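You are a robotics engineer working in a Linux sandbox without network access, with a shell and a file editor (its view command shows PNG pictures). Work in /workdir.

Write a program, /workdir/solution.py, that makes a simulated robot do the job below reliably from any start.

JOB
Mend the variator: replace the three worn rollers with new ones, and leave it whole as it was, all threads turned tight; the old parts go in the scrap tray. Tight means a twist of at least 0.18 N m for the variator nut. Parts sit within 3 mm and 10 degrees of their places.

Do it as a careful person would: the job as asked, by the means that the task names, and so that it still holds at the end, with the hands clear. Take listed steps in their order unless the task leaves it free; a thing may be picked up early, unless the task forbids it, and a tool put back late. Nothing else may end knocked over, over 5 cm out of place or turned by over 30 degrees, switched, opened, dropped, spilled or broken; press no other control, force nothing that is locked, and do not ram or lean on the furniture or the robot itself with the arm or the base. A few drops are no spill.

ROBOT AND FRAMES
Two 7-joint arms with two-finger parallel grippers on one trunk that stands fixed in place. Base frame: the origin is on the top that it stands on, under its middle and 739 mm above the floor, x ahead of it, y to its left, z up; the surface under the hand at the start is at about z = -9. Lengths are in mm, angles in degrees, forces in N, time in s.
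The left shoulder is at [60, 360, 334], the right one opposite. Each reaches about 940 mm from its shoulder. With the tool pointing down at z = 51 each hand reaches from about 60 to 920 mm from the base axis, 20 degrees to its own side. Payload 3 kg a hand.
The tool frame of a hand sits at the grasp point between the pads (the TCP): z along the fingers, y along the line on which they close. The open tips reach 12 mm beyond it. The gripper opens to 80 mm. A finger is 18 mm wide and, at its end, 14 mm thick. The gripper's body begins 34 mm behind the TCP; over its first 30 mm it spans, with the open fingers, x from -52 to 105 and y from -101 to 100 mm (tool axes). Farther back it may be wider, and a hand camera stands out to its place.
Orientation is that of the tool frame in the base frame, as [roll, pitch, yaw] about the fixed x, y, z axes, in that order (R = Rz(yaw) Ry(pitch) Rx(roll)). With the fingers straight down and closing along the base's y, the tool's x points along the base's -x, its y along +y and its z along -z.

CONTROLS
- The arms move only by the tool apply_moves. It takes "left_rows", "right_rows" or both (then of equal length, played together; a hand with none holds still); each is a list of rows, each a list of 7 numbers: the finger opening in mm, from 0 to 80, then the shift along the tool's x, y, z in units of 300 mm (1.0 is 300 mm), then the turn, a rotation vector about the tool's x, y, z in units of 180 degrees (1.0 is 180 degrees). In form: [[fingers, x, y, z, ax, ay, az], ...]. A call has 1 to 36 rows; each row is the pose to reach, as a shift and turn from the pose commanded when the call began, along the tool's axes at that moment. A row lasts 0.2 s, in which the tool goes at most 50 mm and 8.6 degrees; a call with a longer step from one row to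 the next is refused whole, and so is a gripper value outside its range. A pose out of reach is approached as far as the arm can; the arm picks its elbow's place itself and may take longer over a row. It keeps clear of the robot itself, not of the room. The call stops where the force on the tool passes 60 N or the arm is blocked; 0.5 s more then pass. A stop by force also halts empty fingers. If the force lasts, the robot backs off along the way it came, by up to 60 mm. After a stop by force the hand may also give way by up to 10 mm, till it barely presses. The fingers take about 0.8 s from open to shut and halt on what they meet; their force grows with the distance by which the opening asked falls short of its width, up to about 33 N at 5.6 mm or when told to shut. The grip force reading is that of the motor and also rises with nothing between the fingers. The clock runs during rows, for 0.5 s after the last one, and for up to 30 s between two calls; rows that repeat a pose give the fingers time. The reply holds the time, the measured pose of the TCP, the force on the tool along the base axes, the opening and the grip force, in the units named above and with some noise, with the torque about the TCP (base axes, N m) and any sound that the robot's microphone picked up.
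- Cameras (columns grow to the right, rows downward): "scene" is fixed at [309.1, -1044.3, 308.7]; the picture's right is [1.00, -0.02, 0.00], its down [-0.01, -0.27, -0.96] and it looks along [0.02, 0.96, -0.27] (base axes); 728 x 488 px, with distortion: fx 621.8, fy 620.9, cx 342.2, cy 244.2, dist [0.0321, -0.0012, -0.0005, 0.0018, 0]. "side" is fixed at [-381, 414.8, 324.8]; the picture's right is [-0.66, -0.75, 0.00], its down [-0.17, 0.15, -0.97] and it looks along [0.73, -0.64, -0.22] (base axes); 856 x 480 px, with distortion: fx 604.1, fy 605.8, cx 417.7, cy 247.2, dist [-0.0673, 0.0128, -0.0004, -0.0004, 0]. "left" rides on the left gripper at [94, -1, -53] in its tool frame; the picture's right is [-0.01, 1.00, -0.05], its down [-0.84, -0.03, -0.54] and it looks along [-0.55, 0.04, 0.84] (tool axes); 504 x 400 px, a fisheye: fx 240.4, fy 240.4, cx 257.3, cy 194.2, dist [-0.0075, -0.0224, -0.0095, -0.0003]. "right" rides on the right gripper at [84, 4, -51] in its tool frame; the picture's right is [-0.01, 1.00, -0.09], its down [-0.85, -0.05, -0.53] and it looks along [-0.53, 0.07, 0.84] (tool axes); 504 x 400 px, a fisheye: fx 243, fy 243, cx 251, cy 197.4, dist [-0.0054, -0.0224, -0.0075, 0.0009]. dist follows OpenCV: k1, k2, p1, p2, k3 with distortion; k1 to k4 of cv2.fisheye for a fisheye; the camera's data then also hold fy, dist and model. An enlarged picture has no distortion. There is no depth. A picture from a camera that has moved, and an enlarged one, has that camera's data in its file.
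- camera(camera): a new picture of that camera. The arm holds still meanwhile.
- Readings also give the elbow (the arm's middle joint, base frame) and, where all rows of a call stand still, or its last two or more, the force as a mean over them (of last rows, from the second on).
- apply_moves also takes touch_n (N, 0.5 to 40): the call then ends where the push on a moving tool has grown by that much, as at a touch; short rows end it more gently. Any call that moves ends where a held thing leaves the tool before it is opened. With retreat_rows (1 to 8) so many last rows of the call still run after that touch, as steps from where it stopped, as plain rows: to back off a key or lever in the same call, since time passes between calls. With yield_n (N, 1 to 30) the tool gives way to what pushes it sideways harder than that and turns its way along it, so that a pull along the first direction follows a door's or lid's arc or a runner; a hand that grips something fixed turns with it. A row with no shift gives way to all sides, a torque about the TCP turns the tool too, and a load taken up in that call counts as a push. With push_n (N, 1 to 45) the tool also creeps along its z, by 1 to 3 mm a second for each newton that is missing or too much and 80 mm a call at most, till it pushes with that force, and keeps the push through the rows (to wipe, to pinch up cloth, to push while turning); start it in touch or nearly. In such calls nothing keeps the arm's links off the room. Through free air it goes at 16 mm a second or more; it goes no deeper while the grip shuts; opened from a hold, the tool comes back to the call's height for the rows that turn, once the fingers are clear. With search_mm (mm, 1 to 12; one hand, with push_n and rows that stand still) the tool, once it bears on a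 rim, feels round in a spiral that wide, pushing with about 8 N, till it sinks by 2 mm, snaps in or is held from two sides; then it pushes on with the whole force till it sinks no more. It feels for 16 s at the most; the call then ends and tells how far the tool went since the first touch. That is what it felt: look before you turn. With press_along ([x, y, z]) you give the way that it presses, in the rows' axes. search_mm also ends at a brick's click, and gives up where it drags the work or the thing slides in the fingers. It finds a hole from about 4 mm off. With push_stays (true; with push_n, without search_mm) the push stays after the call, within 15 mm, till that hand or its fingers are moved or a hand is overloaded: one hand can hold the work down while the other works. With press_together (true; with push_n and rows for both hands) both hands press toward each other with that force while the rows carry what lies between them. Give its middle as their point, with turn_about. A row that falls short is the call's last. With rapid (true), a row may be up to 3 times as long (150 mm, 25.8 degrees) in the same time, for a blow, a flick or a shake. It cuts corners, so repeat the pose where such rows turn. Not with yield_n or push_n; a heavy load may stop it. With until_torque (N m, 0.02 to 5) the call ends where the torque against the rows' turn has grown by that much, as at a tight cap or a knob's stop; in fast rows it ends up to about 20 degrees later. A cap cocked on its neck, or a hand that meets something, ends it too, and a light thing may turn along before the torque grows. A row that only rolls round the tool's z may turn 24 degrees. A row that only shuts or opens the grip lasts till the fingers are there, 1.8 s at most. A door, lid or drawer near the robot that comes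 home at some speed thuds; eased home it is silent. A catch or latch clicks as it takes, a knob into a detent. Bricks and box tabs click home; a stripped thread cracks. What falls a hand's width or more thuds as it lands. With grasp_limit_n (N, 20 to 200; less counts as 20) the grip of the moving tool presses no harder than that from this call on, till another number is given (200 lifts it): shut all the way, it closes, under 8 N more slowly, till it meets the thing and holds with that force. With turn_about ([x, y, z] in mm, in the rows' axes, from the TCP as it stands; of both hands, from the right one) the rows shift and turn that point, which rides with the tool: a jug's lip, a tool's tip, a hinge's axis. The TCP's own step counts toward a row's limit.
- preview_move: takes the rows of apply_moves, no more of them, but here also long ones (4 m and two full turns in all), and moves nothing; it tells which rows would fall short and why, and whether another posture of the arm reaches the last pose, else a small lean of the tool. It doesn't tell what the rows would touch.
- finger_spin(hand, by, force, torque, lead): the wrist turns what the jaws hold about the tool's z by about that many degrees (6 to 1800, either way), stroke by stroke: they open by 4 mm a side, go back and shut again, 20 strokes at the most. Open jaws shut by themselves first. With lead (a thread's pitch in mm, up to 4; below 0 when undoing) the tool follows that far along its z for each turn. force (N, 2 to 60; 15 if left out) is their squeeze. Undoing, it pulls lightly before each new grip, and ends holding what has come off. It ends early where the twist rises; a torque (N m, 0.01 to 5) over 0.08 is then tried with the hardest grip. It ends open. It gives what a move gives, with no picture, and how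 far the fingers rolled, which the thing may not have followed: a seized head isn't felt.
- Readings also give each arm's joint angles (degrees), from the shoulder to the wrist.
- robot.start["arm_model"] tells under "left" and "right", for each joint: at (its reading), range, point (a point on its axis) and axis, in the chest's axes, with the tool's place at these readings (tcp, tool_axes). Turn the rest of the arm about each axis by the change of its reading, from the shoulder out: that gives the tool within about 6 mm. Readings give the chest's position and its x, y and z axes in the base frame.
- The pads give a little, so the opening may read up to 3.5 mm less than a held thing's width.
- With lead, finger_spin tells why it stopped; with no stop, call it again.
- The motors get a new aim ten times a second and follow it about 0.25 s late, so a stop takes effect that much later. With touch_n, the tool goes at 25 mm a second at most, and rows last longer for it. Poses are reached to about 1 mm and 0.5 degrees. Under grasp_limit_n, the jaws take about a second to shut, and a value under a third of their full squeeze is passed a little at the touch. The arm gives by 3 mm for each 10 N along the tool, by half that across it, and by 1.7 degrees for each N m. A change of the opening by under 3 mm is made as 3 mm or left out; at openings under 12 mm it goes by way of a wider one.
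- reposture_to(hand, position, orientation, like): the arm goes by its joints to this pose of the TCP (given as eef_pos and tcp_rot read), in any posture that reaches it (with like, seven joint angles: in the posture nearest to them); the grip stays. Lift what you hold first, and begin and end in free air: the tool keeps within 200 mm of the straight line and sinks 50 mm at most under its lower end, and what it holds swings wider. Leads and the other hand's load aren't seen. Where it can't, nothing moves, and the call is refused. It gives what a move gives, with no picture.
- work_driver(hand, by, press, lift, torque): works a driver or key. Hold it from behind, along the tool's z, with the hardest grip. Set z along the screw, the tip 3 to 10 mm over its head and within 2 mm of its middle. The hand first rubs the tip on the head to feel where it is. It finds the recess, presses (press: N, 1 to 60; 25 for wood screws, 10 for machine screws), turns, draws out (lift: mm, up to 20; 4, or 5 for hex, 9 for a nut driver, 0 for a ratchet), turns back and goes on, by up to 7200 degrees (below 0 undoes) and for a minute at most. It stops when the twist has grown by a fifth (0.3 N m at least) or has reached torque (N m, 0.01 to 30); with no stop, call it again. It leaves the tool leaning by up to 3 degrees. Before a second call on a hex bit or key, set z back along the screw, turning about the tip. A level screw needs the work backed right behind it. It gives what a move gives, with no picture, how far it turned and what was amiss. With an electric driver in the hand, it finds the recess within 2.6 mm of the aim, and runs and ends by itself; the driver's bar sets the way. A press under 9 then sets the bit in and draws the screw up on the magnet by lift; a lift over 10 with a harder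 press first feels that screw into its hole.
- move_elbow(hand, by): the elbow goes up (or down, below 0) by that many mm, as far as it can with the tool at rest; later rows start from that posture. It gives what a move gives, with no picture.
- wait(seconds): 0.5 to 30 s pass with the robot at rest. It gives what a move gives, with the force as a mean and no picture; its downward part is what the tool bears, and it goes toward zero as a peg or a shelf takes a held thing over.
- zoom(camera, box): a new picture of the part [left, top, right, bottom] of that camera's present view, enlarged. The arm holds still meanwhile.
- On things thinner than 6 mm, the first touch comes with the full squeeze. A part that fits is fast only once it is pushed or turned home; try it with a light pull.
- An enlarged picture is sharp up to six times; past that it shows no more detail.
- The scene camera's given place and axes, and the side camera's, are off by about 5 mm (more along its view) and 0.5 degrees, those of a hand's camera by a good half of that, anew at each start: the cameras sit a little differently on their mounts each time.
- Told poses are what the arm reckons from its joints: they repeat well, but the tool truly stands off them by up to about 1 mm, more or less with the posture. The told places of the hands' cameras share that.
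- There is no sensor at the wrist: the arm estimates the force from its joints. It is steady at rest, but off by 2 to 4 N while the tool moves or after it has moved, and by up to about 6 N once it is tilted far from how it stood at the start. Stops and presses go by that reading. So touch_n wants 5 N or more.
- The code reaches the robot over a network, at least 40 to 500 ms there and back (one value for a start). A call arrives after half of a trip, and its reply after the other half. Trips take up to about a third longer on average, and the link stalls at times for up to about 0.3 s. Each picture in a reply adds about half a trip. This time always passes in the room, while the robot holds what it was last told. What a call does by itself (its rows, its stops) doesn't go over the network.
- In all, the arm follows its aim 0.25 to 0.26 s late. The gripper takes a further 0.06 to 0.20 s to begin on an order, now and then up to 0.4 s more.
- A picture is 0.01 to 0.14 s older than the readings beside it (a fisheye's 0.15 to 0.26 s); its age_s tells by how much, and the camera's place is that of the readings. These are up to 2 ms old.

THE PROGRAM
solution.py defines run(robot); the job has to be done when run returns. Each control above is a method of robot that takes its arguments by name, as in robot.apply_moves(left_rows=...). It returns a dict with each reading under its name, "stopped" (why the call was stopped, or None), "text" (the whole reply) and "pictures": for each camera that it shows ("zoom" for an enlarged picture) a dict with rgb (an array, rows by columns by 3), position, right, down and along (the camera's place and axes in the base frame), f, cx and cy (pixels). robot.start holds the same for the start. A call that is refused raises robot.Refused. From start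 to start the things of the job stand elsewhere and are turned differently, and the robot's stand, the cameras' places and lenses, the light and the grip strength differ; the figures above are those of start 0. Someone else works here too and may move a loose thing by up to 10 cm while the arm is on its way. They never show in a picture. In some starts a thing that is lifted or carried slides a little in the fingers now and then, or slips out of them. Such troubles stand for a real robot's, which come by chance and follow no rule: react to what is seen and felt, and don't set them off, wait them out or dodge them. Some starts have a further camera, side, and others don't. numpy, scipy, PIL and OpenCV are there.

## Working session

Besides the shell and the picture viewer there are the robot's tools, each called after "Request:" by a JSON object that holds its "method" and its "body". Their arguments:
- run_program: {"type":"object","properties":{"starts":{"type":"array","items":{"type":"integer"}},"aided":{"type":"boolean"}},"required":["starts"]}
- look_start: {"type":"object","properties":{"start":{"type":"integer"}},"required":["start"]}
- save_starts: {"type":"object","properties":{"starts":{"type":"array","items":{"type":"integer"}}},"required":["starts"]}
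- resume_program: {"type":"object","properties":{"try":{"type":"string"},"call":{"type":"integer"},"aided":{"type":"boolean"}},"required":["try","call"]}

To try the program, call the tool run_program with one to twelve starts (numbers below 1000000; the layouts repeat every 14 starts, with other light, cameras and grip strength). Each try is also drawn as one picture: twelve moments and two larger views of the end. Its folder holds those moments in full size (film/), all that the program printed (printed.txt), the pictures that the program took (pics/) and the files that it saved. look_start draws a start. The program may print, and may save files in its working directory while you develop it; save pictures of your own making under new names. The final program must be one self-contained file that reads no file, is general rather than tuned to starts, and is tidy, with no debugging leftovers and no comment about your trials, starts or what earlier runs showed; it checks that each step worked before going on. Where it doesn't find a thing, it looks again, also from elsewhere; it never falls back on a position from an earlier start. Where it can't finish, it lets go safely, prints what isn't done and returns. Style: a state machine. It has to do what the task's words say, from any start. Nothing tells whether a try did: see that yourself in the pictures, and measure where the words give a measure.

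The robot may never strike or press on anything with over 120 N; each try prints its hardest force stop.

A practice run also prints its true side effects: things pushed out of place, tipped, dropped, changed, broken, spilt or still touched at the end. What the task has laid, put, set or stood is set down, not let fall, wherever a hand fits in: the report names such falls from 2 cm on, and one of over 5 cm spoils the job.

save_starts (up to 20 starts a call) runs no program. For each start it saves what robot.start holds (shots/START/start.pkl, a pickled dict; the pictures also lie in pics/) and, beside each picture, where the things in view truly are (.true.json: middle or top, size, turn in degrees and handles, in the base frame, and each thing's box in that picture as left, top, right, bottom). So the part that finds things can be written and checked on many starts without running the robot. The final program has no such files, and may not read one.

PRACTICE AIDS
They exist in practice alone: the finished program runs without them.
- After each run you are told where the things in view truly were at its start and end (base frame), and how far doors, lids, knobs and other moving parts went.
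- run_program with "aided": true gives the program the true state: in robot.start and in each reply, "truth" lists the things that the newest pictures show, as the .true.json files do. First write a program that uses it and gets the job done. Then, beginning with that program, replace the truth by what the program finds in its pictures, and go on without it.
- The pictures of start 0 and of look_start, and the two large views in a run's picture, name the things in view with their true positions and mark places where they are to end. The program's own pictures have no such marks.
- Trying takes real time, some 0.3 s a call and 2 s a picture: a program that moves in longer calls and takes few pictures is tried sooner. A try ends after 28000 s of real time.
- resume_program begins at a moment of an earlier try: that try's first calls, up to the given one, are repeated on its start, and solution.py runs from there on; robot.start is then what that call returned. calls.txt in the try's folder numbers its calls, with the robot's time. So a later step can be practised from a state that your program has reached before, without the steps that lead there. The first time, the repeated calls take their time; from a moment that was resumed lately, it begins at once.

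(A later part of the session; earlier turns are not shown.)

```bash
cd /workdir && cat dev/p1_vision.py
```

```text
"""Mends a variator.

The left hand takes off the nut, washer, gear and ramp plate and lays them on the roller
board, swaps the worn rollers for new ones, stacks the parts again and tightens the nut.
Things are found with the hand cameras: roughly by colour, then by fitting their edges.
Lengths are in mm and angles in degrees.
"""
import itertools
import math
from collections import Counter
from contextlib import suppress
from dataclasses import dataclass
from enum import Enum, auto

import cv2
import numpy as np
from scipy.optimize import least_squares
from scipy.spatial.transform import Rotation


# ------------------------------------------------------------------------------ geometry

UP = np.array([0.0, 0.0, 1.0])


def about(axis, angle):
    return Rotation.from_euler(axis, angle, degrees=True).as_matrix()


def from_vector(vector):
    return Rotation.from_rotvec(vector, degrees=True).as_matrix()


def to_vector(matrix):
    return Rotation.from_matrix(matrix).as_rotvec(degrees=True)


def heading(vector):
    return math.degrees(math.atan2(vector[1], vector[0]))


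def nearest_turn(angle, wanted, period=360.0):
    """The angle plus as many periods as bring it nearest to the wanted one."""
    return angle + period * round((wanted - angle) / period)


def apart(a, b):
    """Level distance between two points."""
    return math.hypot(a[0] - b[0], a[1] - b[1])


class Pose:
    """A frame: its origin p, and its axes as the columns of R."""

    def __init__(self, p=(0, 0, 0), R=None):
        self.p = np.array(p, float)
        self.R = np.eye(3) if R is None else R

    def __matmul__(self, other):
        return Pose(self.p + self.R @ other.p, self.R @ other.R)

    def inverse(self):
        return Pose(-self.R.T @ self.p, self.R.T)

    def place(self, points):
        return np.asarray(points, float) @ self.R.T + self.p

    def shifted(self, shift):
        return Pose(self.p + shift, self.R)

    def raised(self, height):
        return self.shifted(UP * height)

    def at_height(self, z):
        return self.raised(z - self.p[2])

    def turned(self, axis, angle):
        return Pose(self.p, self.R @ about(axis, angle))

    def levelled(self):
        return Pose(self.p, about("z", self.yaw))

    @property
    def yaw(self):
        return heading((self.R[0, 0] + self.R[1, 1], self.R[1, 0] - self.R[0, 1]))

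    @property
    def tilt(self):
        return math.degrees(math.acos(np.clip(self.R[2, 2], -1, 1)))


# ------------------------------------------------------------------ the variator's design

def circle(radius, z, count):
    """Points on a level circle, and the tangents there."""
    a = np.arange(count) * 2 * math.pi / count
    return (np.c_[radius * np.cos(a), radius * np.sin(a), np.full(count, z)],
            np.c_[-np.sin(a), np.cos(a), np.zeros(count)])


def lines(start, end, count, angles, mirrored=False):
    """Points and tangents of a line that repeats at these angles about z."""
    start, span = np.array(start, float), np.subtract(end, start)
    points = start + span * ((np.arange(count)[:, None] + 0.5) / count)
    tangents = np.tile(span / np.linalg.norm(span), (count, 1))
    copies = [about("z", angle) @ np.diag([1, side, 1])
              for angle in angles for side in ((1, -1) if mirrored else (1,))]
    return np.vstack([points @ c.T for c in copies]), np.vstack([tangents @ c.T for c in copies])


def drum(radius, bottom, top):
    """Points that outline a cylinder on the z axis."""
    return np.vstack([circle(radius, bottom, 16)[0], circle(radius, top, 16)[0]])


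class Shape:
    """A thing's edges, and the cylinders (radius, bottom, top) on its axis that hide them.

    A tube is a cylinder whose outline counts as an edge too. All of them are given in the
    frame lie, if there is one.
    """

    def __init__(self, scale, curves, solids=(), tube=None, lie=None):
        self.points = scale * np.vstack([curve[0] for curve in curves])
        self.tangents = np.vstack([curve[1] for curve in curves])
        self.solids = scale * np.array(solids, float).reshape(-1, 3)
        self.tube = None if tube is None else scale * np.array(tube)
        self.lie = lie or Pose()
        self.middle = self.lie.place(self.points.mean(0))
        self.extent = np.linalg.norm(self.points - self.points.mean(0), axis=1).max()

    def seen_from(self, eye):
        """The edge points, and their tangents, that an eye at this place can see."""
        eye = self.lie.inverse().place(eye)
        rays = eye - self.points
        rise = np.where(np.abs(rays[:, 2]) < 1e-6, 1e-6, rays[:, 2])
        closest = -(self.points * rays)[:, :2].sum(1) / ((rays[:, :2] ** 2).sum(1) + 1e-9)
        seen = np.ones(len(rays), bool)
        for radius, bottom, top in self.solids:
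            ends = (np.array([[bottom], [top]]) - self.points[:, 2]) / rise
            enter, leave = np.maximum(ends.min(0), 0), ends.max(0)
            inner = self.points + np.minimum(np.maximum(closest, enter), leave)[:, None] * rays
            seen &= (leave <= enter) | (np.hypot(inner[:, 0], inner[:, 1]) > radius)
        curves = [(self.points[seen], self.tangents[seen])]
        if self.tube is not None and apart(eye, (0, 0)) > 3 * self.tube[0]:
            radius, bottom, top = self.tube
            side = math.degrees(math.acos(radius / apart(eye, (0, 0))))
            curves.append(lines((radius, 0, bottom), (radius, 0, top), 12,
                                (heading(eye) - side, heading(eye) + side)))
        points, tangents = map(np.vstack, zip(*curves))
        return self.lie.place(points), tangents @ self.lie.R.T


@dataclass(eq=False)
class Part:
    """A loose part. Its frame sits in the middle of its underside."""
    name: str
    shape: Shape
    period: float   # the turn after which it looks the same
    grip: float     # the hand's yaw against the part's, in a grip on two flats
    facet: float    # the turn from one flat to the next
    seat: float     # height of its underside over the variator's foot
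    height: float
    radius: float
    width: float    # across the faces that are gripped
    tips: float     # height of the finger tips over its underside in that grip

    @property
    def patch(self):
        """Points at which its colour is taken."""
        return drum(4, 0.6 * self.height, 0.8 * self.height)

    def turns(self, pose):
        """The pose, turned in small steps to all the ways that the part can look."""
        count = math.ceil(self.period * self.radius / 70)
        return [pose.turned("z", self.period * (k - count // 2) / count) for k in range(count)]

    def outline(self, pose, margin=0.0):
        return pose.place(drum(self.radius + margin, 0, self.height))

    def grasp(self, pose, yaw, lean=0.0):
        """The tool's pose in a grip from above, at about this yaw."""
        tips = pose.p + UP * (self.tips + abs(PAD_CORNER[0] * math.sin(math.radians(lean))))
        yaw = nearest_turn(pose.yaw + self.grip, yaw, self.facet)
        return pointing(tips, yaw, lean, UP * FINGER_TIP)


FINGER_TIP = 12.2
PAD_CORNER = (-9.0, 0.0, FINGER_TIP)
STACK = ("plate", "gear", "washer", "nut")
SEATS = (0, 60, 120, 180, 240, 300)
POSTS = (30, 150, 270)
TRAY_SIZE, TRAY_FLOOR = (152, 120, 33), 3.0
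TRAY_RIM = Shape(1.0, [lines((76, -48, 33), (76, 48, 33), 20, (0, 180)),
                       lines((60, -64, 33), (60, 64, 33), 26, (90, 270))])


class Design:
    """The variator's dimensions at a given scale. Its frame sits on the table, under the shaft."""

    def __init__(self, scale):
        self.scale = scale
        self.shaft_top, self.pitch, self.roller_length = 93.6 * scale, 1.8 * scale, 14.6 * scale
        self.foot = scale * np.array([145, 145, 12.3])
        self.board = scale * np.array([213, 222, 8.9])
        self.board_edges = Shape(scale, [lines((106.5, -105, 8.9), (106.5, 105, 8.9), 32, (0, 180)),
                                         lines((111, -100, 8.9), (111, 100, 8.9), 32, (90, 270))])
        self.bulk = scale * np.vstack([drum(59, 35, 49), drum(52, 51, 61), drum(6, 71, 94)])

        def plate(z):
            top = z + 7.45
            return [circle(51.15, z + 2.45, 72), circle(42.1, z + 5.75, 60),
                    lines((41, 6.85, top), (51.3, 6.85, top), 6, POSTS, True),
                    lines((41, 2.5, top), (51.3, 2.5, top), 4, POSTS, True),
                    lines((41, 2.5, top), (41, 6.85, top), 3, POSTS, True)]

        def part(name, shape, angles, *sizes):
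            return Part(name, shape, *angles, *(scale * size for size in sizes))

        teeth = range(5, 365, 15)
        hub = [circle(13.6, 16.0, 30), circle(6.9, 16.1, 20)]
        gear = [lines((19.3, 0.75, 8.6), (16.4, 1.6, 8.6), 2, teeth, True),
                lines((19.3, -0.5, 8.6), (19.3, 0.5, 8.6), 1, teeth), circle(6.9, 8.5, 36)]
        washer = [circle(13.6, 4.8, 56), circle(6.9, 4.8, 32)]
        nut = [lines((9.34, -5, 9.65), (9.34, 5, 9.65), 9, SEATS), circle(6.2, 9.65, 32)]
        self.parts = {p.name: p for p in (
            part("plate", Shape(scale, plate(0) + hub, [(13.1, 6, 15.7)]),
                 (120, 0, 18), 52.2, 16.2, 51.5, 27.3, 6.7),
            part("gear", Shape(scale, gear), (15, 12.5, 15), 68.5, 8.6, 19.3, 38.6, 0.9),
            part("washer", Shape(scale, washer), (1, 0, 1), 77.1, 4.9, 13.7, 27.2, 0.7),
            part("nut", Shape(scale, nut), (60, 30, 60), 82.0, 9.65, 10.8, 18.7, 1.5))}

        ends = [circle(radius, side * z, count) for side in (-1, 1)
                for radius, z, count in ((9.4, 7.0, 40), (6.2, 7.3, 16))]
        lying, standing = (Shape(scale, ends, [(9.35, -6.95, 6.95)], (9.7, -6, 6), lie) for lie in
                           (Pose(UP * 9.7 * scale, about("x", -90)), Pose(UP * 7.3 * scale)))
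        self.roller = part("roller", lying, (180, 90, 180), 35.7, 19.4, 12.2, 19.4, 4.5)
        self.standing_roller = part("roller", standing, (1, 0, 1), 35.7, 14.6, 9.7, 19.4, 4.5)

        body = [lines((72.4, -68, 11.8), (72.4, 68, 11.8), 32, (0, 90, 180, 270)),
                circle(58.8, 35.3, 72), circle(55.8, 49, 72), circle(53.05, 49, 72),
                circle(4.84, 93.6, 24)]
        solids = [(58, 32, 34.8), (5.8, 51, 91)]
        inside = [circle(9.37, 54.8, 20), lines((50, -7, 48.5), (50, 7, 48.5), 3, SEATS),
                  lines((26, 8.65, 44.1), (48, 8.65, 44.1), 5, SEATS, True),
                  lines((26, 10.75, 44.1), (48, 10.75, 44.1), 5, SEATS, True),
                  lines((45, 2, 58.8), (52.15, 2, 58.8), 4, POSTS, True),
                  lines((45, 2, 50.3), (45, 2, 58.8), 3, POSTS, True),
                  lines((52.15, 2, 50.3), (52.15, 2, 58.8), 3, POSTS, True)]
        self.variator = [Shape(scale, body + inside, solids + [(55.3, 32, 42), (9.1, 41, 54.3)])]
        solids += [(55.3, 32, 48.5), (50.5, 52.3, 54.3), (41.5, 52.3, 57.6)]
        for name in STACK:
            p = self.parts[name]
            solids.append((p.width / 2 / scale, p.seat / scale, (p.seat + p.height) / scale))
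            self.variator.append(Shape(scale, body + plate(52.3), solids))

    def seat(self, angle):
        """The pose of a roller in the seat at this angle. A lying roller's y is its axis."""
        return Pose(R=about("z", angle)) @ Pose((31.8 * self.scale, 0, self.roller.seat))


# ------------------------------------------------------------------------------ pictures

def project(lens, points):
    """Pixels of points that are given in a camera's frame."""
    flat, depth = points[..., :2], points[..., 2:]
    if lens.get("model") == "fisheye":
        radius = np.linalg.norm(flat, axis=-1, keepdims=True) + 1e-9
        angle = np.minimum(np.arctan2(radius, depth), 1.3)
        bend = 1 + sum(k * angle ** (2 * i + 2) for i, k in enumerate(lens["dist"]))
        flat = flat / radius * angle * bend
    else:
        flat = flat / np.maximum(depth, 1.0)
    return flat * (lens["f"], lens.get("fy", lens["f"])) + (lens["cx"], lens["cy"])


def camera_pose(picture):
    axes = np.column_stack([picture["right"], picture["down"], picture["along"]])
    return Pose(picture["position"], Rotation.from_matrix(axes).as_matrix())


def sample(image, pixels, method=cv2.INTER_LINEAR, border=cv2.BORDER_REPLICATE):
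    pixels = pixels.astype(np.float32)
    return cv2.remap(image, pixels[..., 0], pixels[..., 1], method, borderMode=border)


def edge_field(tone):
    """For each pixel the doubled direction across its edge, as a complex number up to 1 long."""
    slope = (cv2.Sobel(tone, -1, 1, 0) + 1j * cv2.Sobel(tone, -1, 0, 1)) / 8
    doubled = (slope ** 2).sum(2)
    return doubled / (np.abs(doubled) + 0.009 ** 2)


class View:
    """A hand camera's picture, with the poses of camera and tool and the pixels that count."""

    def __init__(self, picture, camera, tool, opening):
        self.picture, self.camera, self.tool = picture, camera, tool
        self.rgb = np.asarray(picture["rgb"], np.float32)
        self.tone = cv2.GaussianBlur(np.sqrt(self.rgb / 255), (0, 0), 0.9)
        self.open = np.zeros(self.rgb.shape[:2], np.uint8)
        self.open[3:-3, 3:-3] = 1
        half = opening / 2
        for side in (1, -1):
            for outline in (((-0.5, -8), (15, -8), (-0.5, 12.5), (15, 12.5)),
                            ((4, -6), (17, -6), (10, -36), (29, -36))):
                self.hide(tool.place([(x, side * (half + y), z)
                                      for y, z in outline for x in (-10, 10)]))
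        for y in range(-100, 100, 25):
            self.hide(tool.place(list(itertools.product((-25, 25), (y, y + 25), (-33, -60)))))

    def hide(self, points):
        hull = cv2.convexHull(np.clip(self.pixels(points), -9000, 9000).astype(np.int32))
        cv2.fillConvexPoly(self.open, hull, 0)

    def pixels(self, points):
        return project(self.picture, self.camera.inverse().place(points))

    def shows(self, pixels):
        return sample(self.open, pixels, cv2.INTER_NEAREST, cv2.BORDER_CONSTANT) > 0

    def colour(self, points):
        """The median colour at these points, or None if they are hidden."""
        pixels = self.pixels(points)[None]
        colours = sample(self.rgb, pixels)[self.shows(pixels)]
        return np.median(colours, axis=0) if len(colours) else None

    def at_any_size(self, pose):
        """Poses along the line of sight, for a thing whose true size is not known yet."""
        return [pose.shifted((pose.p - self.camera.p) * percent / 100)
                for percent in (4, 2, 6, 0, 8, -2, 10, -4, 12)]

    def along_sight(self, shape, pose, guess, plumb):
        """The pose moved along the line of sight, till it is plumb or level with a guess."""
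        sight = pose.place(shape.middle) - self.camera.p
        normal = sight * (1, 1, 0) if plumb else UP
        miss = guess.place(shape.middle) - pose.place(shape.middle)
        return pose.shifted(sight * (miss @ normal) / (sight @ normal))

    def edges(self, shape, pose):
        """A shape's visible edge points, their tangents, their pixels and the normals there."""
        points, tangents = shape.seen_from(pose.inverse().place(self.camera.p))
        pixels = self.pixels(pose.place(points))
        along = self.pixels(pose.place(points + 0.1 * tangents)) - pixels
        normals = along[:, ::-1] * (-1, 1) / (np.linalg.norm(along, axis=1, keepdims=True) + 1e-9)
        shown = self.shows(pixels[None])[0]
        return points[shown], tangents[shown], pixels[shown], normals[shown]


class Chart:
    """A square patch of a view, redrawn to scale on the x-y plane of a frame."""

    def __init__(self, view, frame, half, cell):
        self.frame, self.cell, self.middle = frame, cell, math.ceil(half / cell)
        self.points = self.point(*np.indices((2 * self.middle + 1,) * 2))
        pixels = view.pixels(self.points)
        self.rgb, self.open = sample(view.rgb, pixels), view.shows(pixels)
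        self.tone = cv2.GaussianBlur(sample(view.tone, pixels), (0, 0), 0.6)

    def point(self, row, column):
        cells = np.stack([column - self.middle, row - self.middle, 0 * row], -1)
        return self.frame.place(cells * self.cell)

    def contrast(self):
        """How much each cell differs from what is usual around it."""
        usual = cv2.medianBlur((255 * self.tone).astype(np.uint8), 31) / 255
        return np.linalg.norm(self.tone - usual, axis=2)


# ------------------------------------------------------------------------ finding things

BLUE, RED, YELLOW = (2, 0), (0, 1), (1, 2)      # the two channels whose ratio tells the colour


def ramp(values, low, high):
    return np.clip((values - low) / (high - low), 0, 1).astype(np.float32)


def tint(rgb, channel, other):
    return np.log((rgb[..., channel] + 4) / (rgb[..., other] + 4))


def peaks(scores, count, spacing):
    """The rows and columns of the highest scores that lie this many cells apart."""
    scores = scores.astype(np.float32)
    for _ in range(count):
        row, column = np.unravel_index(scores.argmax(), scores.shape)
        yield row, column
        cv2.circle(scores, (int(column), int(row)), int(spacing), -9, -1)


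def find_slabs(view, middle, half, colour, size, hole=0.0, count=1):
    """Boxes of a colour, with a round thing on them if a hole is given: (score, pose)."""
    chart, top = (Chart(view, Pose(middle).raised(z), half, 2.5) for z in (0, size[2]))
    shown = (chart.open & top.open).astype(np.float32)
    tints = [tint(layer.rgb, *colour) for layer in (chart, top)]
    coloured = ramp(np.minimum(*tints) - np.percentile(tints[0][chart.open], 40), 0.17, 0.4) * shown
    reach = int(math.hypot(*size[:2]) / 2 / chart.cell) + 10
    y, x = (np.indices((2 * reach + 1,) * 2) - reach) * chart.cell

    def share(region, least):
        kernel = region.astype(np.float32) / region.sum()
        sums = [cv2.filter2D(a, -1, kernel, borderType=cv2.BORDER_CONSTANT)
                for a in (coloured, shown)]
        return sums[0] / np.maximum(sums[1], least)

    core = share(np.hypot(x, y) < 0.7 * hole, 0.3) if hole else 0
    yaws = range(0, 90 if size[0] == size[1] else 180, 3)
    scores = []
    for yaw in yaws:
        c, s = math.cos(math.radians(yaw)), math.sin(math.radians(yaw))
        beyond = np.maximum(abs(c * x + s * y) - size[0] / 2, abs(c * y - s * x) - size[1] / 2)
        scores.append(share((abs(beyond + 10) < 10) & (np.hypot(x, y) >= hole), 0.7)
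                      - share(abs(beyond - 8) < 8, 0.3) - 0.35 * core)
    best, turn = np.max(scores, 0), np.argmax(scores, 0)
    return [(best[cell], Pose(chart.point(*cell), about("z", yaws[turn[cell]])))
            for cell in peaks(best, count, 30)]


def find_blobs(view, middle, half, radius, count):
    """The places where something of about this radius stands out from what is around it."""
    chart = Chart(view, Pose(middle), half, radius / 5)
    odd = ramp(chart.contrast(), 0.03, 0.25)
    distance = np.hypot(*(np.indices((21, 21)) - 10))
    core, ring = distance <= 4, abs(distance - 9) <= 1
    scores = cv2.filter2D(odd, -1, core / core.sum() - 1.5 * ring / ring.sum()) * chart.open
    return [chart.point(*cell) for cell in peaks(scores, count, 8) if scores[cell] > 0.12]


def search(view, shape, guesses, radius, cell, count=1):
    """Slides each guessed pose over the level within a radius; gives the best-matching poses."""
    middle = guesses[0].place(shape.middle)
    chart = Chart(view, Pose(middle), radius + 1.6 * shape.extent + 10, cell)
    field = (edge_field(chart.tone) * chart.open).astype(np.complex64)
    span = int(radius / cell)
    eye = view.camera.p

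    def on_chart(points):
        landed = eye + (points - eye) * ((middle[2] - eye[2]) / (points[:, 2:] - eye[2]))
        return (landed - middle)[:, :2] / cell + chart.middle

    scores = []
    for guess in guesses:
        points, tangents = shape.seen_from(guess.inverse().place(eye))
        spots = on_chart(guess.place(points))
        along = (on_chart(guess.place(points + 0.1 * tangents)) - spots) @ (1, 1j)
        wanted = (-np.exp(-2j * np.angle(along))).astype(np.complex64)
        total = np.zeros((2 * span + 1,) * 2, np.float32)
        for (x, y), direction in zip(np.rint(spots).astype(int), wanted):
            if span <= min(x, y) and max(x, y) < len(field) - span:
                total += (field[y - span:y + span + 1, x - span:x + span + 1] * direction).real
        scores.append(total / len(points))
    best, which = np.max(scores, 0), np.argmax(scores, 0)
    return [guesses[which[row, column]].shifted(cell * np.array([column - span, row - span, 0]))
            for row, column in peaks(best, count, 2 / cell)]


def edge_offsets(view, pixels, normals, reach):
    """How far along each normal the nearest clear edge lies, in pixels, and how clear it is."""
    steps = np.arange(-math.ceil(reach) - 1, math.ceil(reach) + 1.1, 0.5)
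    line = pixels[:, None] + steps[:, None] * normals[:, None]
    sideways = (normals[:, ::-1] * (-1, 1))[:, None]
    profile = sum(sample(view.tone, line + k * sideways, cv2.INTER_CUBIC) for k in (-1.5, 0, 1.5))
    slope = np.linalg.norm(profile[:, 2:] - profile[:, :-2], axis=2) / 3
    before, here, after, steps = slope[:, :-2], slope[:, 1:-1], slope[:, 2:], steps[2:-2]
    merit = here * (here > before) * (here >= after) * np.exp(-(steps / reach) ** 2)
    best = np.arange(len(pixels)), merit.argmax(1)
    curve = np.minimum(before[best] - 2 * here[best] + after[best], -1e-9)
    offsets = steps[best[1]] + np.clip(0.25 * (before[best] - after[best]) / curve, -0.3, 0.3)
    return offsets, ramp(merit[best], 0.004, 0.02)


def refine(view, shape, pose, spread, axes=None):
    """Fits a shape's edges to a view: (the share of them that is seen, the pose).

    spread tells how far the pose may be off along and about each of the given axes.
    """
    axes = np.eye(3) if axes is None else axes
    pivot = pose.place(shape.middle)
    stiffness = np.diag(1 / np.array(spread, float) ** 2)
    per_mm = view.picture["f"] / max(view.camera.inverse().place(pivot)[2], 1.0)

    def moved(change):
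        turn = from_vector(axes @ change[3:])
        return Pose(pivot + axes @ change[:3] + turn @ (pose.p - pivot), turn @ pose.R)

    change = np.zeros(6)
    for reach in (2.0, 1.4, 1.0, 0.7, 0.5, 0.4):
        points, _, pixels, normals = view.edges(shape, moved(change))
        if len(points) < 20:
            return 0.0, pose
        reach = max(reach * per_mm, 1.5)
        offsets, clear = edge_offsets(view, pixels, normals, reach)

        def misses(trial):
            return ((view.pixels(moved(trial).place(points)) - pixels) * normals).sum(1) - offsets

        for _ in range(3):
            miss = misses(change)
            slopes = np.column_stack([(misses(change + d) - miss) * 100 for d in np.eye(6) / 100])
            weighted = slopes.T * clear / (1 + (3 * miss / reach) ** 2) / (0.3 * per_mm) ** 2
            change = change - np.linalg.solve(weighted @ slopes + stiffness,
                                              weighted @ miss + stiffness @ change)
    points, _, pixels, normals = view.edges(shape, moved(change))
    if len(points) < 20:
        return 0.0, pose
    columns, rows = np.rint(pixels).astype(int).T
    agreement = edge_field(view.tone)[rows, columns] * np.conj(normals @ (1, 1j)) ** 2
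    return float(agreement.real.mean()), moved(change)


def match(view, shape, guesses, radius, spread, axes=None, cell=0.4):
    """The best fit of a shape near any of the guessed poses: (score, pose)."""
    fits = [refine(view, shape, pose, spread, axes)
            for pose in search(view, shape, guesses, radius, cell, count=3)]
    return max(fits, key=lambda fit: fit[0])


def calibrate(mount, sightings):
    """The camera's true mount and the variator's scale and pose, from views all round it.

    Each sighting is a view, and the pose in it of the design at scale 1.
    """
    tip = Pose(UP * Design(1.0).shaft_top)
    first = sightings[0][1] @ tip

    def unpack(v):
        return (mount @ Pose(v[:3], from_vector(v[3:6])), 1 + v[6],
                Pose(first.p + v[7:10], from_vector(v[10:]) @ first.R))

    def misses(v):
        true_mount, scale, top = unpack(v)
        rows = [v[:3] / (1.5, 1.5, 8.0), v[3:6] / 0.3]
        for view, pose in sightings:
            seen = view.camera.inverse() @ pose @ tip
            seen = view.tool @ true_mount @ Pose(scale * seen.p, seen.R)
            rows += [(seen.p - top.p) / 0.3, to_vector(seen.R @ top.R.T) / 0.15]
        return np.concatenate(rows)

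    true_mount, scale, top = unpack(least_squares(misses, np.zeros(13), loss="soft_l1").x)
    return true_mount, scale, top.levelled().raised(-scale * tip.p[2])
```

```bash
cd /workdir && cat dev/p2_arm.py
```

```text
# ------------------------------------------------------------------------------- the arms

class Setback(Exception):
    """A step did not work; the job takes stock and tries again."""


class OutOfReach(Setback):
    """The arm finds no posture for a pose."""


def pointing(place, yaw, lean=0.0, point=(0, 0, 0)):
    """The pose that puts a point of the tool at a place, with the fingers down.

    The hand's camera faces the yaw, and a lean lifts it.
    """
    axes = about("z", yaw) @ np.diag([-1.0, 1.0, -1.0]) @ about("y", lean)
    return Pose(place - axes @ point, axes)


def facing(tool):
    return heading(tool.R[:, 1]) - 90


def leaning(tool):
    return math.degrees(math.asin(tool.R[2, 0]))


def gap(a, b):
    """The distance and the angle between two poses."""
    return np.linalg.norm(a.p - b.p), np.linalg.norm(to_vector(a.R.T @ b.R))


def between(start, end, step, turn=8.0):
    """Poses that lead straight from one to another, at most a step and a turn apart."""
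    distance, angle = gap(start, end)
    count = max(1, math.ceil(distance / step), math.ceil(angle / turn))
    swing = to_vector(start.R.T @ end.R)
    return [Pose(start.p + share * (end.p - start.p), start.R @ from_vector(share * swing))
            for share in np.arange(1, count + 1) / count]


def in_way(tool, opening, points):
    """How many of the points lie where the fingers or the gripper's body would be."""
    x, y, z = tool.inverse().place(points).T
    fingers = (abs(x) < 11) & (abs(y) < opening / 2 + 15.5) & (z < FINGER_TIP)
    return np.count_nonzero(fingers | (abs(x - 28) < 84) & (abs(y) < 105) & (z < -30))


class Arm:
    """One arm with its gripper and its camera."""

    STRIDE = 30.0       # length of a row in free air
    TOUCH = 7.0         # the rise in force that counts as a touch

    def __init__(self, robot, side, space):
        self.robot, self.side, self.space = robot, side, space
        self.headroom = 380.0
        self.read(robot.start)
        self.opening = 80.0
        self.lens = robot.start["pictures"][side]
        self.mount = self.pose.inverse() @ camera_pose(self.lens)
        model = robot.start["arm_model"][side]
        self.shoulder = np.add(robot.start["chest position"], model["point"][0])
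        self.sense = 1 if side == "left" else -1
        self.twists = sorted(self.sense * end for end in model["range"][6])

    def read(self, reply):
        def reading(name):
            return reply[f"{self.side}_{name}"]

        self.pose = Pose(reading("eef_pos"), about("xyz", reading("tcp_rot")))
        self.width, self.joints = reading("width"), reading("joint angles")
        self.push, self.torque = reading("contact_force")[2], reading("moment")[2]

    def rows(self, poses):
        steps = [self.pose.inverse() @ pose for pose in poses]
        return [[self.opening, *(step.p / 300), *(to_vector(step.R) / 180)] for step in steps]

    def send(self, rows, **limits):
        """Plays rows; tells whether they ran to their end."""
        reply = self.robot.apply_moves(**{f"{self.side}_rows": np.array(rows).tolist()}, **limits)
        self.read(reply)
        return not reply["stopped"]

    def reaches(self, poses):
        try:
            reply = self.robot.preview_move(
                **{f"{self.side}_rows": np.array(self.rows(poses)).tolist()})
        except self.robot.Refused:
            return False
        return "fall short" not in reply["text"]

    def follow(self, corners, step=STRIDE):
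        """Goes through free air by way of these poses."""
        poses = [pose for start, end in zip([self.pose] + corners, corners)
                 for pose in between(start, end, step)] + corners[-1:]
        for first in range(0, len(poses), 20):
            leg = poses[first:first + 20]
            if not self.send(self.rows(leg)) or max(gap(self.pose, leg[-1])) > 7:
                raise Setback(f"the {self.side} arm was held up")

    def move(self, goal, step=15.0):
        self.follow([goal], step)

    def creep(self, goal, step=1.5):
        """Goes slowly toward a pose; tells whether it got there without a touch."""
        while True:
            poses = between(self.pose, goal, step)
            if not self.send(self.rows(poses[:36]), touch_n=self.TOUCH):
                return False
            if len(poses) <= 36:
                return True

    def drag(self, goal):
        """Moves to a pose against friction, and then takes back what the arm has given."""
        given = np.zeros(3)
        for _ in range(3):
            if gap(self.pose, goal)[0] > 4 > np.linalg.norm(given) / 4:
                ran = self.send(self.rows(between(self.pose, goal, 6)))
                given = ran * (given + goal.p - self.pose.p)
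        self.send(self.rows(between(self.pose, self.pose.shifted(-given), 6)))

    def jaws(self, opening):
        self.opening = float(opening)
        self.send(self.rows([self.pose] * 2))

    def roll(self, angle, advance=0.0, step=20.0, **limits):
        """Turns about the tool's z while it advances along it; tells whether nothing stopped it."""
        count = math.ceil(abs(angle) / step)
        return self.send([[self.opening, 0, 0, share * advance / 300, 0, 0, share * angle / 180]
                          for share in np.arange(1, count + 1) / count], **limits)

    def easy_yaw(self, place):
        """The yaw at which the wrist is in the middle of its range over a place."""
        return heading(place - self.shoulder) + np.mean(self.twists)

    def swing(self, pose, twist, swivel=0.0):
        """Goes to a pose by the joints, with about this twist of the wrist and of the upper arm."""
        azimuth = heading(pose.p - self.shoulder)
        twist = np.clip(twist, self.twists[0] + 45, self.twists[1] - 45)
        like = [-self.sense * azimuth - swivel, 10, swivel, 120, 0, 55, self.sense * twist]
        try:
            self.read(self.robot.reposture_to(
                hand=self.side, position=pose.p.tolist(), like=[float(angle) for angle in like],
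                orientation=Rotation.from_matrix(pose.R).as_euler("xyz", True).tolist()))
        except self.robot.Refused:
            return False
        return max(gap(self.pose, pose)) < 5

    def unwind(self):
        """Takes an easy posture at the place where the hand is."""
        return self.swing(pointing(self.pose.p, self.easy_yaw(self.pose.p)), np.mean(self.twists))

    def approach(self, pose, height):
        """The way from the arm's free space to a pose, by way of a point at a height over it."""
        return [Pose(np.clip(pose.p, *self.space), pose.R),
                pose.at_height(max(pose.p[2], height)), pose]

    def short_cut(self, poses, height):
        """Goes straight over to the first of the poses, if the arm's posture suits them all."""
        goal = poses[0]
        twist = (self.sense * self.joints[6] + nearest_turn(facing(goal) - facing(self.pose), 0)
                 + heading(self.pose.p - self.shoulder) - heading(goal.p - self.shoulder))
        if abs(self.joints[2]) > 50 or not self.twists[0] + 15 < twist < self.twists[1] - 15:
            return False
        start, end = self.approach(self.pose, self.headroom)[1], self.approach(goal, height)[1]
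        halfway = Pose((start.p + end.p) / 2, start.R @ from_vector(to_vector(start.R.T @ end.R) / 2))
        route = [start, halfway.at_height(max(start.p[2], end.p[2])), end, goal]
        if not self.reaches(route + poses[1:]):
            return False
        self.headroom = height
        self.follow(route)
        return True

    def travel(self, options, height):
        """Goes to the first pose of an option whose poses are all in reach; gives its number."""
        if self.short_cut(options[0], height):
            return 0
        self.follow(self.approach(self.pose, self.headroom)[1::-1])
        self.headroom = height
        for swivel, (number, poses) in itertools.product((0, -35, 35), enumerate(options)):
            stage, *route = self.approach(poses[0], height)
            twist = facing(stage) - heading(poses[0].p - self.shoulder)
            twists = [nearest_turn(twist, np.mean(self.twists) + slack) for slack in (0, -45, 45)]
            for twist, lean in dict.fromkeys(itertools.product(twists, (round(leaning(stage)), 0))):
                posture = pointing(stage.p, facing(stage), lean), twist, swivel
                staged = self.swing(*posture) or self.unwind() and self.swing(*posture)
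                if staged and self.reaches(route + poses[1:]):
                    self.follow(route)
                    return number
        raise OutOfReach(f"the {self.side} arm does not reach {options[0][0].p.round()}")

    def look(self, points=None):
        """A view from the hand's camera, enlarged to the given points."""
        camera = self.pose @ self.mount
        if points is None:
            picture = self.robot.camera(camera=self.side)["pictures"][self.side]
        else:
            pixels = project(self.lens, camera.inverse().place(points))
            size = np.array(np.shape(self.lens["rgb"])[1::-1]) - 1
            low, high = np.clip(pixels.min(0), 0, size), np.clip(pixels.max(0), 0, size)
            side = np.clip((high - low).max(), 60, size.min())
            corner = np.clip((low + high - side) / 2, 0, size - side)
            box = [int(v) for v in (*corner, *(corner + side))]
            picture = self.robot.zoom(camera=self.side, box=box)["pictures"]["zoom"]
        return View(picture, camera, self.pose, self.width)
```

```bash
cd /workdir && sed -n 1,470p dev/p3_job.py
```

```text
# ------------------------------------------------------------------------------ the bench

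LEFT_SPACE = ((300, -160, 190), (370, 120, 400))
RIGHT_SPACE = ((330, -680, 200), (520, -400, 600))
RIGHT_REST = pointing((500, -670, 550), -35)
RIGHT_BASE, LEFT_BASE, TRUNK = (60, -360), (60, 360), (0, 0)
# Zones: the least distances from those three, and the greatest from the left arm's base.
WORK_ZONE = (420, 340, 260, 668)        # the hand can lean to all sides
PARK_ZONE = (305, 285, 195, 720)        # the hand can stand upright
REACH_ZONE = (100, 120, 70, 885)        # the hand can get there somehow
LOOKOUTS = (((320, -90, 470), 0), ((340, 110, 430), -30), ((330, -230, 380), -10))
BENCH_MIDDLE, BENCH_HALF = (280, -100), 520


def in_zone(points, zone, margin=0.0):
    """Whether these places lie in a zone, by some margin."""
    distances = np.linalg.norm(points[..., None, :2] - (LEFT_BASE, RIGHT_BASE, TRUNK), axis=-1)
    return (distances > np.add(zone[:3], margin)).all(-1) & (distances[..., 0] < zone[3] - margin)


def box(size, margin=0.0):
    """The corners of a box that stands on the origin."""
    x, y = size[0] / 2 + margin, size[1] / 2 + margin
    return np.array(list(itertools.product((-x, x), (-y, y), (0, size[2]))))


class Bench:
    """A map of where the table and the board are bare, and of where tall things may stand."""

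    CELL = 2.0

    def __init__(self, wide, close, board, variator, design):
        self.board, self.design = board, design
        frame = Pose((*BENCH_MIDDLE, board.p[2]))
        table = Chart(wide, frame, BENCH_HALF, self.CELL)
        top = Chart(close, frame.raised(design.board[2]), BENCH_HALF, self.CELL)
        wide.hide(variator.place(np.vstack([box(design.foot, 10), 1.15 * design.bulk])))
        behind_variator = table.open & ~wide.shows(wide.pixels(table.points))
        self.points = table.points
        on_board = self.under(board.place(box(design.board)))
        wood = (self.under(board.place(box(design.board, 40))) & ~on_board
                | self.under(variator.place(box(design.foot, 60))) & ~behind_variator)
        low = self.plain(table, wood, 0.2) | behind_variator | on_board
        self.bare = [low & ~on_board, self.plain(top, on_board, 0.5) & on_board]
        near_board = self.under(board.place(box(design.board, 12)))
        marks = (table.contrast() > 0.11) & table.open & ~behind_variator & ~near_board
        self.tall = self.broad(~self.broad(~self.broad(~low, 30) & ~self.broad(marks, 6), 150), 40)

    def broad(self, mask, width):
        """The parts of a mask that are at least this wide."""
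        square = np.ones((int(width / self.CELL) | 1,) * 2)
        return cv2.morphologyEx(mask.astype(np.uint8), cv2.MORPH_OPEN, square) > 0

    @staticmethod
    def plain(chart, region, tolerance):
        """The cells that have the colour which is usual in a region."""
        change = np.log((chart.rgb + 4) / (np.median(chart.rgb[region & chart.open], axis=0) + 4))
        light = change.mean(2, keepdims=True)
        return ((np.linalg.norm(change - light, axis=2) < tolerance) & chart.open
                & (abs(light[..., 0] + 0.2) < 0.7) & (chart.contrast() < 0.13))

    def draw(self, shape, points):
        mask = np.zeros(shape, np.float32)
        cells = np.rint(points[:, :2] / self.CELL).astype(np.int32)
        return cv2.fillConvexPoly(mask, cv2.convexHull(cells), 1)

    def under(self, outline):
        """The cells under an outline."""
        return self.draw(self.points.shape[:2], outline - self.points[0, 0]) > 0

    def avoids(self, mask, outline):
        """For each cell whether an outline, with its origin there, keeps off the masked cells."""
        reach = math.ceil(np.abs(outline[:, :2]).max() / self.CELL)
        kernel = self.draw((2 * reach + 1,) * 2, outline + reach * self.CELL)
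        return cv2.filter2D(mask.astype(np.float32), -1, kernel) < 0.5

    def ground(self, place):
        """The point of the table or the board at a place."""
        inside = all(abs(self.board.inverse().place(place)[:2]) < self.design.board[:2] / 2)
        return np.array([*place[:2], self.board.p[2] + inside * self.design.board[2]])

    def is_tall(self, place):
        return self.tall[self.under(place + drum(3, 0, 0))].any()

    def shun(self, place):
        self.bare = [bare & ~self.under(place + drum(15, 0, 0)) for bare in self.bare]

    def nearest(self, cells, place):
        places = self.points[cells]
        return self.ground(places[np.linalg.norm(places - place, axis=1).argmin()])

    def work_place(self, variator, others, margin):
        """The nearest free place at which all of the variator's seats are in reach."""
        taken = np.any([~self.bare[0]] + [self.under(item.outline(20)) for item in others], axis=0)
        free = (self.avoids(taken, box(self.design.foot, 5) @ variator.R.T)
                & self.avoids(self.tall, drum(110, 0, 0)) & in_zone(self.points, WORK_ZONE, margin + 8))
        return Pose(self.nearest(free, variator.p), variator.R) if free.any() else None

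    def spots(self, part, variator, others):
        """Free places for a part, the nearest to the variator first; their yaw is the hand's."""
        taken = self.under(variator.place(box(self.design.foot, 20)))
        for item in others:
            taken |= self.under(item.outline(max(item.part.width / 2 + 24 - item.part.radius, 6)))
        tall = self.tall | self.under(variator.place(self.design.bulk))
        spots = []
        for yaw in (-70, -25, -115, 20, -160):
            hand = Pose(R=about("z", yaw))
            outline = np.vstack([part.outline(hand, 5),
                                 hand.place(box((18, part.width + 36, 0), 6))])
            free = (np.logical_or(*(self.avoids(taken | ~bare, outline) for bare in self.bare))
                    & self.avoids(tall, hand.place(box((162, 202, 0), 12) - (29, 0, 0)))
                    & in_zone(self.points, PARK_ZONE))
            if free.any():
                spots.append(hand.shifted(self.nearest(free, variator.p)))
        return sorted(spots, key=lambda spot: apart(spot.p, variator.p) + abs(spot.yaw + 60))


# -------------------------------------------------------------------------------- the job

WORN, NEW, ASKEW = "worn roller", "new roller", "roller that lies askew"
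WORN_COUNT = 3
CLEAR = 135.0           # height over the table at which a loaded hand clears the variator
LEAN = 28.0             # with this lean the pads' corners fit beside a seated roller
TIP_BACK, TIP_OVER = 22.0, 43.0     # from one of these leans to the other, a roller is laid flat
STROKE = 240.0          # turn of the wrist between two grips on the nut
PRESS = 3.5             # pressing this far down keeps the variator from turning with the nut
TWIST = 0.3             # N m; the twist asked for, and the error of the wrist's reading
ON_GROUND = (2, 2, 0.05, 0.05, 0.05, 10)
SIDEWAYS = ((0, 0.9, 0), (0, -0.9, 0))      # nudges: along the tool's x and y, and about its z
AROUND = ((1.6, 0, 0), (-1.6, 0, 0), (0, 1.6, 0), (0, -1.6, 0))
TURNED = ((0, 0, 1), (0, 0, -1), (0, 0, 2), (0, 0, -2))
PATIENCE = 4            # how often the job puts up with the same setback


class State(Enum):
    """The job's states. Each is carried out by the method of Job that has its name."""
    MAKE_ROOM = auto()
    SURVEY = auto()
    SLIDE_NEAR = auto()
    MEASURE = auto()
    UNDO_NUT = auto()
    TAKE_OFF = auto()
    LAY_DOWN = auto()
    INSPECT = auto()
    EXTRACT = auto()
    FIND_TRAY = auto()
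    SCRAP = auto()
    HUNT = auto()
    FETCH = auto()
    SEAT_ROLLER = auto()
    PUT_ON = auto()
    START_NUT = auto()
    RUN_DOWN_NUT = auto()
    TIGHTEN = auto()
    SLIDE_BACK = auto()
    RECOVER = auto()
    DONE = auto()


@dataclass(eq=False)
class Item:
    """A part off the variator. While it is held, its pose is in the tool's frame."""
    kind: str
    part: Part
    pose: Pose
    misses: int = 0
    yaw: float = None       # the hand's, when it laid the part down

    @property
    def middle(self):
        return self.pose.place(UP * self.part.height / 2)

    def outline(self, margin=0.0):
        return self.part.outline(self.pose, margin)


class Job:
    """What is known of the work, the choice of the next state, and the states themselves."""

    def __init__(self, robot):
        self.arm = Arm(robot, "left", LEFT_SPACE)
        self.idle_arm = Arm(robot, "right", RIGHT_SPACE)
        self.design, self.table, self.measured = Design(1.0), -5.0, False
        self.variator = self.home = self.tray = self.bench = None
        self.placed = False         # the variator has been brought to where it is worked on
        self.margin = 0.0           # by which that place lies within the hand's reach
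        self.level = len(STACK)     # how many parts are on the shaft
        self.seats = None           # what lies in each seat
        self.cream = None           # the colour of a good roller
        self.held, self.lying, self.last_seen = None, [], None
        self.scrapped = []          # where the worn rollers lie, from the middle of the tray
        self.renewed = self.nut_down = self.jammed = self.tight = False

    def next_state(self):
        if gap(self.idle_arm.pose, RIGHT_REST)[0] > 30:
            return State.MAKE_ROOM
        if not self.variator or not self.bench:
            return State.SURVEY
        if self.held:
            return self.state_for_load()
        if self.tight:
            return State.SLIDE_BACK if max(gap(self.variator, self.home)) > 20 else State.DONE
        if not self.placed and not in_zone(self.variator.p, WORK_ZONE, self.margin):
            return State.SLIDE_NEAR
        if not self.measured:
            return State.MEASURE
        if not self.tray and len(self.scrapped) < WORN_COUNT:
            return State.FIND_TRAY
        if self.missing():
            return State.HUNT
        if self.renewed and not self.jammed:
            if self.level < len(STACK):
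                return State.FETCH
            return State.TIGHTEN if self.nut_down else State.RUN_DOWN_NUT
        if self.level:
            return State.UNDO_NUT if self.level == len(STACK) else State.TAKE_OFF
        if not self.seats:
            return State.INSPECT
        return State.EXTRACT if self.seats_with(WORN, ASKEW) else State.FETCH

    def state_for_load(self):
        if self.held.kind == WORN:
            return State.SCRAP if self.tray else State.FIND_TRAY
        if self.held.kind != self.wanted() or self.held.misses > 1:
            return State.LAY_DOWN
        if self.held.kind == NEW:
            by_its_ends = self.arm.width < self.design.roller_length + 1
            return State.SEAT_ROLLER if by_its_ends else State.LAY_DOWN
        if abs(leaning(self.held.pose.inverse())) > 10:
            return State.LAY_DOWN
        return State.START_NUT if self.held.kind == "nut" else State.PUT_ON

    def seats_with(self, *kinds):
        return [angle for angle in SEATS if self.seats[angle] in kinds]

    def wanted(self):
        """The kind of thing to pick up from the bench next, if any."""
        if self.renewed:
            return STACK[self.level] if self.level < len(STACK) else None
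        if self.seats and not self.seats_with(WORN, ASKEW):
            return WORN if len(self.scrapped) < WORN_COUNT else NEW
        return None

    def missing(self):
        """The kinds of thing that should lie on the bench, but whose place is not known."""
        return [kind for kind in (*STACK[self.level:], self.wanted())
                if kind and all(item.kind != kind for item in self.lying)]

    # Looking

    def look(self, points=None):
        """A view past what the hand holds."""
        view = self.arm.look(points)
        if self.held:
            view.hide(self.arm.pose.place(self.held.outline(2)))
        return view

    def lookouts(self):
        """Views of the whole bench, from one place after another."""
        for eye, yaw in LOOKOUTS:
            with suppress(OutOfReach):
                self.arm.travel([[pointing(eye, yaw, 33, self.arm.mount.p)]], 0)
                yield self.look()

    def on_table(self, view, pose):
        """The pose on the table that looks the same in a view, but for its size."""
        eye = view.camera.p
        share = (self.table - eye[2]) / (pose.p[2] - eye[2])
        return Pose(eye + share * (pose.p - eye), about("z", pose.yaw))

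    def find_blue(self, wide, shape, size, hole=0.0):
        """The pose of a thing with a blue foot, and a close view of it."""
        for score, rough in find_slabs(wide, (*BENCH_MIDDLE, self.table), BENCH_HALF,
                                       BLUE, size, hole, count=3):
            if score > 0.3:
                close = self.look(rough.place(box((*size[:2], 50), 20)))
                guesses = [guess.turned("z", quarter + turn) for guess in close.at_any_size(rough)
                           for quarter in (0, 90, 180, 270) for turn in (0, -2, 2, -4, 4)]
                score, pose = match(close, shape, guesses, 14, (3, 3, 10, 1, 1, 3), cell=0.8)
                if score > 0.5:
                    return self.on_table(close, pose), close
        return None, None

    def sight_variator(self):
        """Brings the variator's pose up to date from where the hand is; gives the view."""
        view = self.look(self.variator.place(drum(85, 10, 60)))
        places, play = ([self.variator], 0.3) if self.measured else (view.at_any_size(self.variator), 8)
        guesses = [place.turned("z", turn) for place in places for turn in range(-12, 13, 2)]
        score, pose = match(view, self.design.variator[self.level], guesses, 14,
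                            (3, 3, play, 0.2, 0.2, 2), cell=0.6)
        if score < 0.5:
            self.variator, self.placed = None, False
            raise Setback("the variator is not where it was")
        self.variator = self.on_table(view, pose)
        return view

    def visit_shaft(self, yaw, back=0.0):
        """Hovers over the shaft, or some way back from it and up, and sights the variator."""
        hover = pointing(self.variator.p + UP * CLEAR, yaw, 0, (back, 0, back))
        self.arm.travel([[hover, pointing(self.variator.p + UP * 70, yaw)]], hover.p[2])
        return self.sight_variator()

    def visit_seat(self, angle):
        """Hovers over a seat, leaning outward, and sights the variator; gives the seat's pose."""
        seat = self.variator @ self.design.seat(angle)
        grip = pointing(seat.p + UP * 10, seat.yaw, LEAN, PAD_CORNER)
        self.arm.travel([[grip.at_height(self.table + CLEAR), grip]], self.table + CLEAR)
        self.sight_variator()
        return self.variator @ self.design.seat(angle)

    def sight_on_shaft(self, name):
        """The pose of a part that is the top one on the shaft, or None if it is not seen there."""
        part, travel = self.design.parts[name], 6.0 if name == "nut" else 0.0
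        guess = self.variator.raised(part.seat + travel)
        view = self.look(part.outline(guess, 12))
        score, pose = match(view, part.shape, [guess] if name == "plate" else part.turns(guess),
                            2 + 1.2 * travel, (3, 3, 0.1 + travel, 0.05, 0.05, 10), cell=0.3)
        pose = view.along_sight(part.shape, pose, guess, plumb=True)
        in_place = apart(pose.p, guess.p) < 2.5 and abs(pose.p[2] - guess.p[2]) < 2.5 + travel
        print("  on shaft", name, round(pose.p[2] - self.table - part.seat, 2))
        return (pose if travel else pose.at_height(guess.p[2])) if score > 0.3 and in_place else None

    def top_part(self, yaw):
        """Hovers over the shaft; gives the top part on it."""
        self.visit_shaft(yaw)
        name = STACK[self.level - 1]
        pose = self.sight_on_shaft(name)
        if not pose:
            raise Setback(f"the {name} is not seen on the shaft")
        return Item(name, self.design.parts[name], pose)

    def sight_lying(self, item, radius, least=0.42, view=None):
        """Brings a lying thing's pose up to date; tells whether it is seen within the radius."""
        view = view or self.look(item.outline(radius + 5))
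        score, pose = match(view, item.part.shape, item.part.turns(item.pose), radius, ON_GROUND)
        if score < least or item.kind in (WORN, NEW) and item.kind != self.stuff(view, item.part, pose):
            return False
        item.pose = pose.levelled()
        return True

    def sight_load(self):
        """Brings the held thing's pose in the hand up to date; it may have slid down."""
        item, tool, shape = self.held, self.arm.pose, self.held.part.shape
        guess, view = tool @ item.pose, self.arm.look(tool.place(item.outline(9)))
        spread = (3, 0.5, 4, 0.5, 0.1 if item.kind == NEW else 3, 5)
        guesses = [turned.raised(-slid) for slid in (0, 3, 6)
                   for turned in ([guess] if item.kind == NEW else item.part.turns(guess))]
        score, pose = match(view, shape, guesses, 6, spread, tool.R)
        if score < 0.35:
            item.misses += 2
            raise Setback(f"the {item.kind} has shifted in the fingers")
        if item.kind != "plate":
            slid = guess.p[2] - view.along_sight(shape, pose, guess, plumb=True).p[2]
            print("  slid", round(slid, 1))
            pose = view.along_sight(shape, pose, guess, plumb=slid > 1)
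        item.pose = tool.inverse() @ pose

    def stuff(self, view, part, pose, pallor=0.25):
        """What the colour at a roller's place tells: a worn roller, a new one, or none."""
        colour = view.colour(pose.place(part.patch))
        if colour is None:
            return None
        red, yellow = (tint(colour, *pair) - tint(self.cream, *pair) for pair in (RED, YELLOW))
        print("  stuff", colour, round(float(red), 2), round(float(yellow), 2))
        if red > 0.12:
            return WORN if red > yellow else None
        if part is self.design.standing_roller:
            bore = view.colour(pose.place(drum(2, part.height, part.height)))
            if bore is None or bore[1] > 0.7 * colour[1]:
                return None
        creamy = colour[1] > 0.5 * self.cream[1] and (yellow > -pallor or colour[1] > 240)
        return NEW if creamy else None

    # Handling

    def work_yaw(self):
        """An easy yaw at which the fingers fit between the plate's guides."""
        return nearest_turn(self.variator.yaw + 30, self.arm.easy_yaw(self.variator.p) + 30, 120)

    def lower(self, goal, last, stage=4.0):
        """Comes down on a pose and gives the height that is left over it.

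        The last part of the way goes by feel, in stages that take out the arm's drift.
        """
        self.arm.move(goal.raised(last))
        for height in np.linspace(last, 0, math.ceil(last / stage) + 1)[1:]:
            if not self.arm.creep(goal.raised(height)):
                break
        return self.arm.pose.p[2] - goal.p[2]

    def insert(self, goal, last, slack, nudges):
        """Lowers the load to within some slack of a pose; where it sticks, tries a little aside."""
        for x, y, turn in ((0, 0, 0), *nudges):
            left = self.lower(goal @ Pose((x, y, 0), about("z", turn)), last)
            self.check_load()
            if left <= slack:
                return
            last = left + 5
        self.held.misses += 1
        raise Setback(f"the {self.held.kind} does not go into its place")

    def line_up(self):
        """Sights the load; gives the tool's pose that has it on the variator's axis, at its foot."""
        self.sight_load()
        hand = self.held.pose.inverse()
        yaw = nearest_turn(self.variator.yaw, facing(self.arm.pose) - facing(hand),
                           self.held.part.period)
        return Pose(self.variator.p, about("z", yaw)) @ hand

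    def close_on(self, width, what):
        self.arm.jaws(0)
        if abs(self.arm.width + 1 - width) > 1.6:
            raise Setback(f"the fingers missed the {what}")

    def grasp(self, item, tool, width, play, last=12.0):
        """Comes down round a thing with some play, and shuts the fingers on it."""
        self.arm.jaws(width + play)
        left = self.lower(tool, last, last / 3)
        if left > 2.5:
            raise Setback(f"the fingers met something beside the {item.kind}")
        self.close_on(width, item.kind)

    def lift(self, item, height):
        """Takes a gripped thing for the hand's load, and lifts it."""
        item.pose, item.misses = self.arm.pose.inverse() @ item.pose, 0
        self.held = item
        self.arm.move(self.arm.pose.raised(height), step=6)
        self.check_load()

    def check_load(self):
        if self.arm.width < 5:
            raise Setback(f"the {self.held.kind} has slipped out of the fingers")

    def let_go(self, play, height):
        """Opens the fingers a little and draws them up; gives what they held."""
        self.check_load()
        item, self.held = self.held, None
        item.pose, item.misses = self.arm.pose @ item.pose, 0
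        self.last_seen = item.pose.p
        self.arm.jaws(self.arm.width + 1 + play)
        self.arm.move(self.arm.pose.raised(height))
        return item

    def slide_to(self, goal):
        """Takes the variator by its middle and slides it over the table to a pose."""
        arm, scale = self.arm, self.design.scale
        self.visit_shaft(self.work_yaw())
        width = (12 * scale, self.design.parts["plate"].width, *[self.design.parts["gear"].width] * 3)[self.level]
        arm.jaws(width + 22)
        grip = pointing(self.variator.p + UP * 63.3 * scale, self.work_yaw(), 0, UP * FINGER_TIP)
        arm.move(grip.raised(48))
        if not arm.creep(grip if self.measured else grip.raised(-14)):
            arm.move(arm.pose.raised(3))
        self.close_on(width, "variator")
        end = goal @ self.variator.inverse() @ arm.pose
        self.variator = None
        arm.drag(end)
        arm.jaws(width + 12)
        arm.move(arm.pose.at_height(self.table + CLEAR))
        self.variator = goal
        self.sight_variator()

    def grip_nut(self, turn):
        """Grips the nut by its flats, with the wrist about this far from its middle."""
        yaw = self.arm.easy_yaw(self.variator.p) + turn
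        nut = self.top_part(yaw)
        nut.pose.p[:2] = self.variator.p[:2]
        self.grasp(nut, nut.part.grasp(nut.pose, yaw), nut.part.width, 8.5)
```

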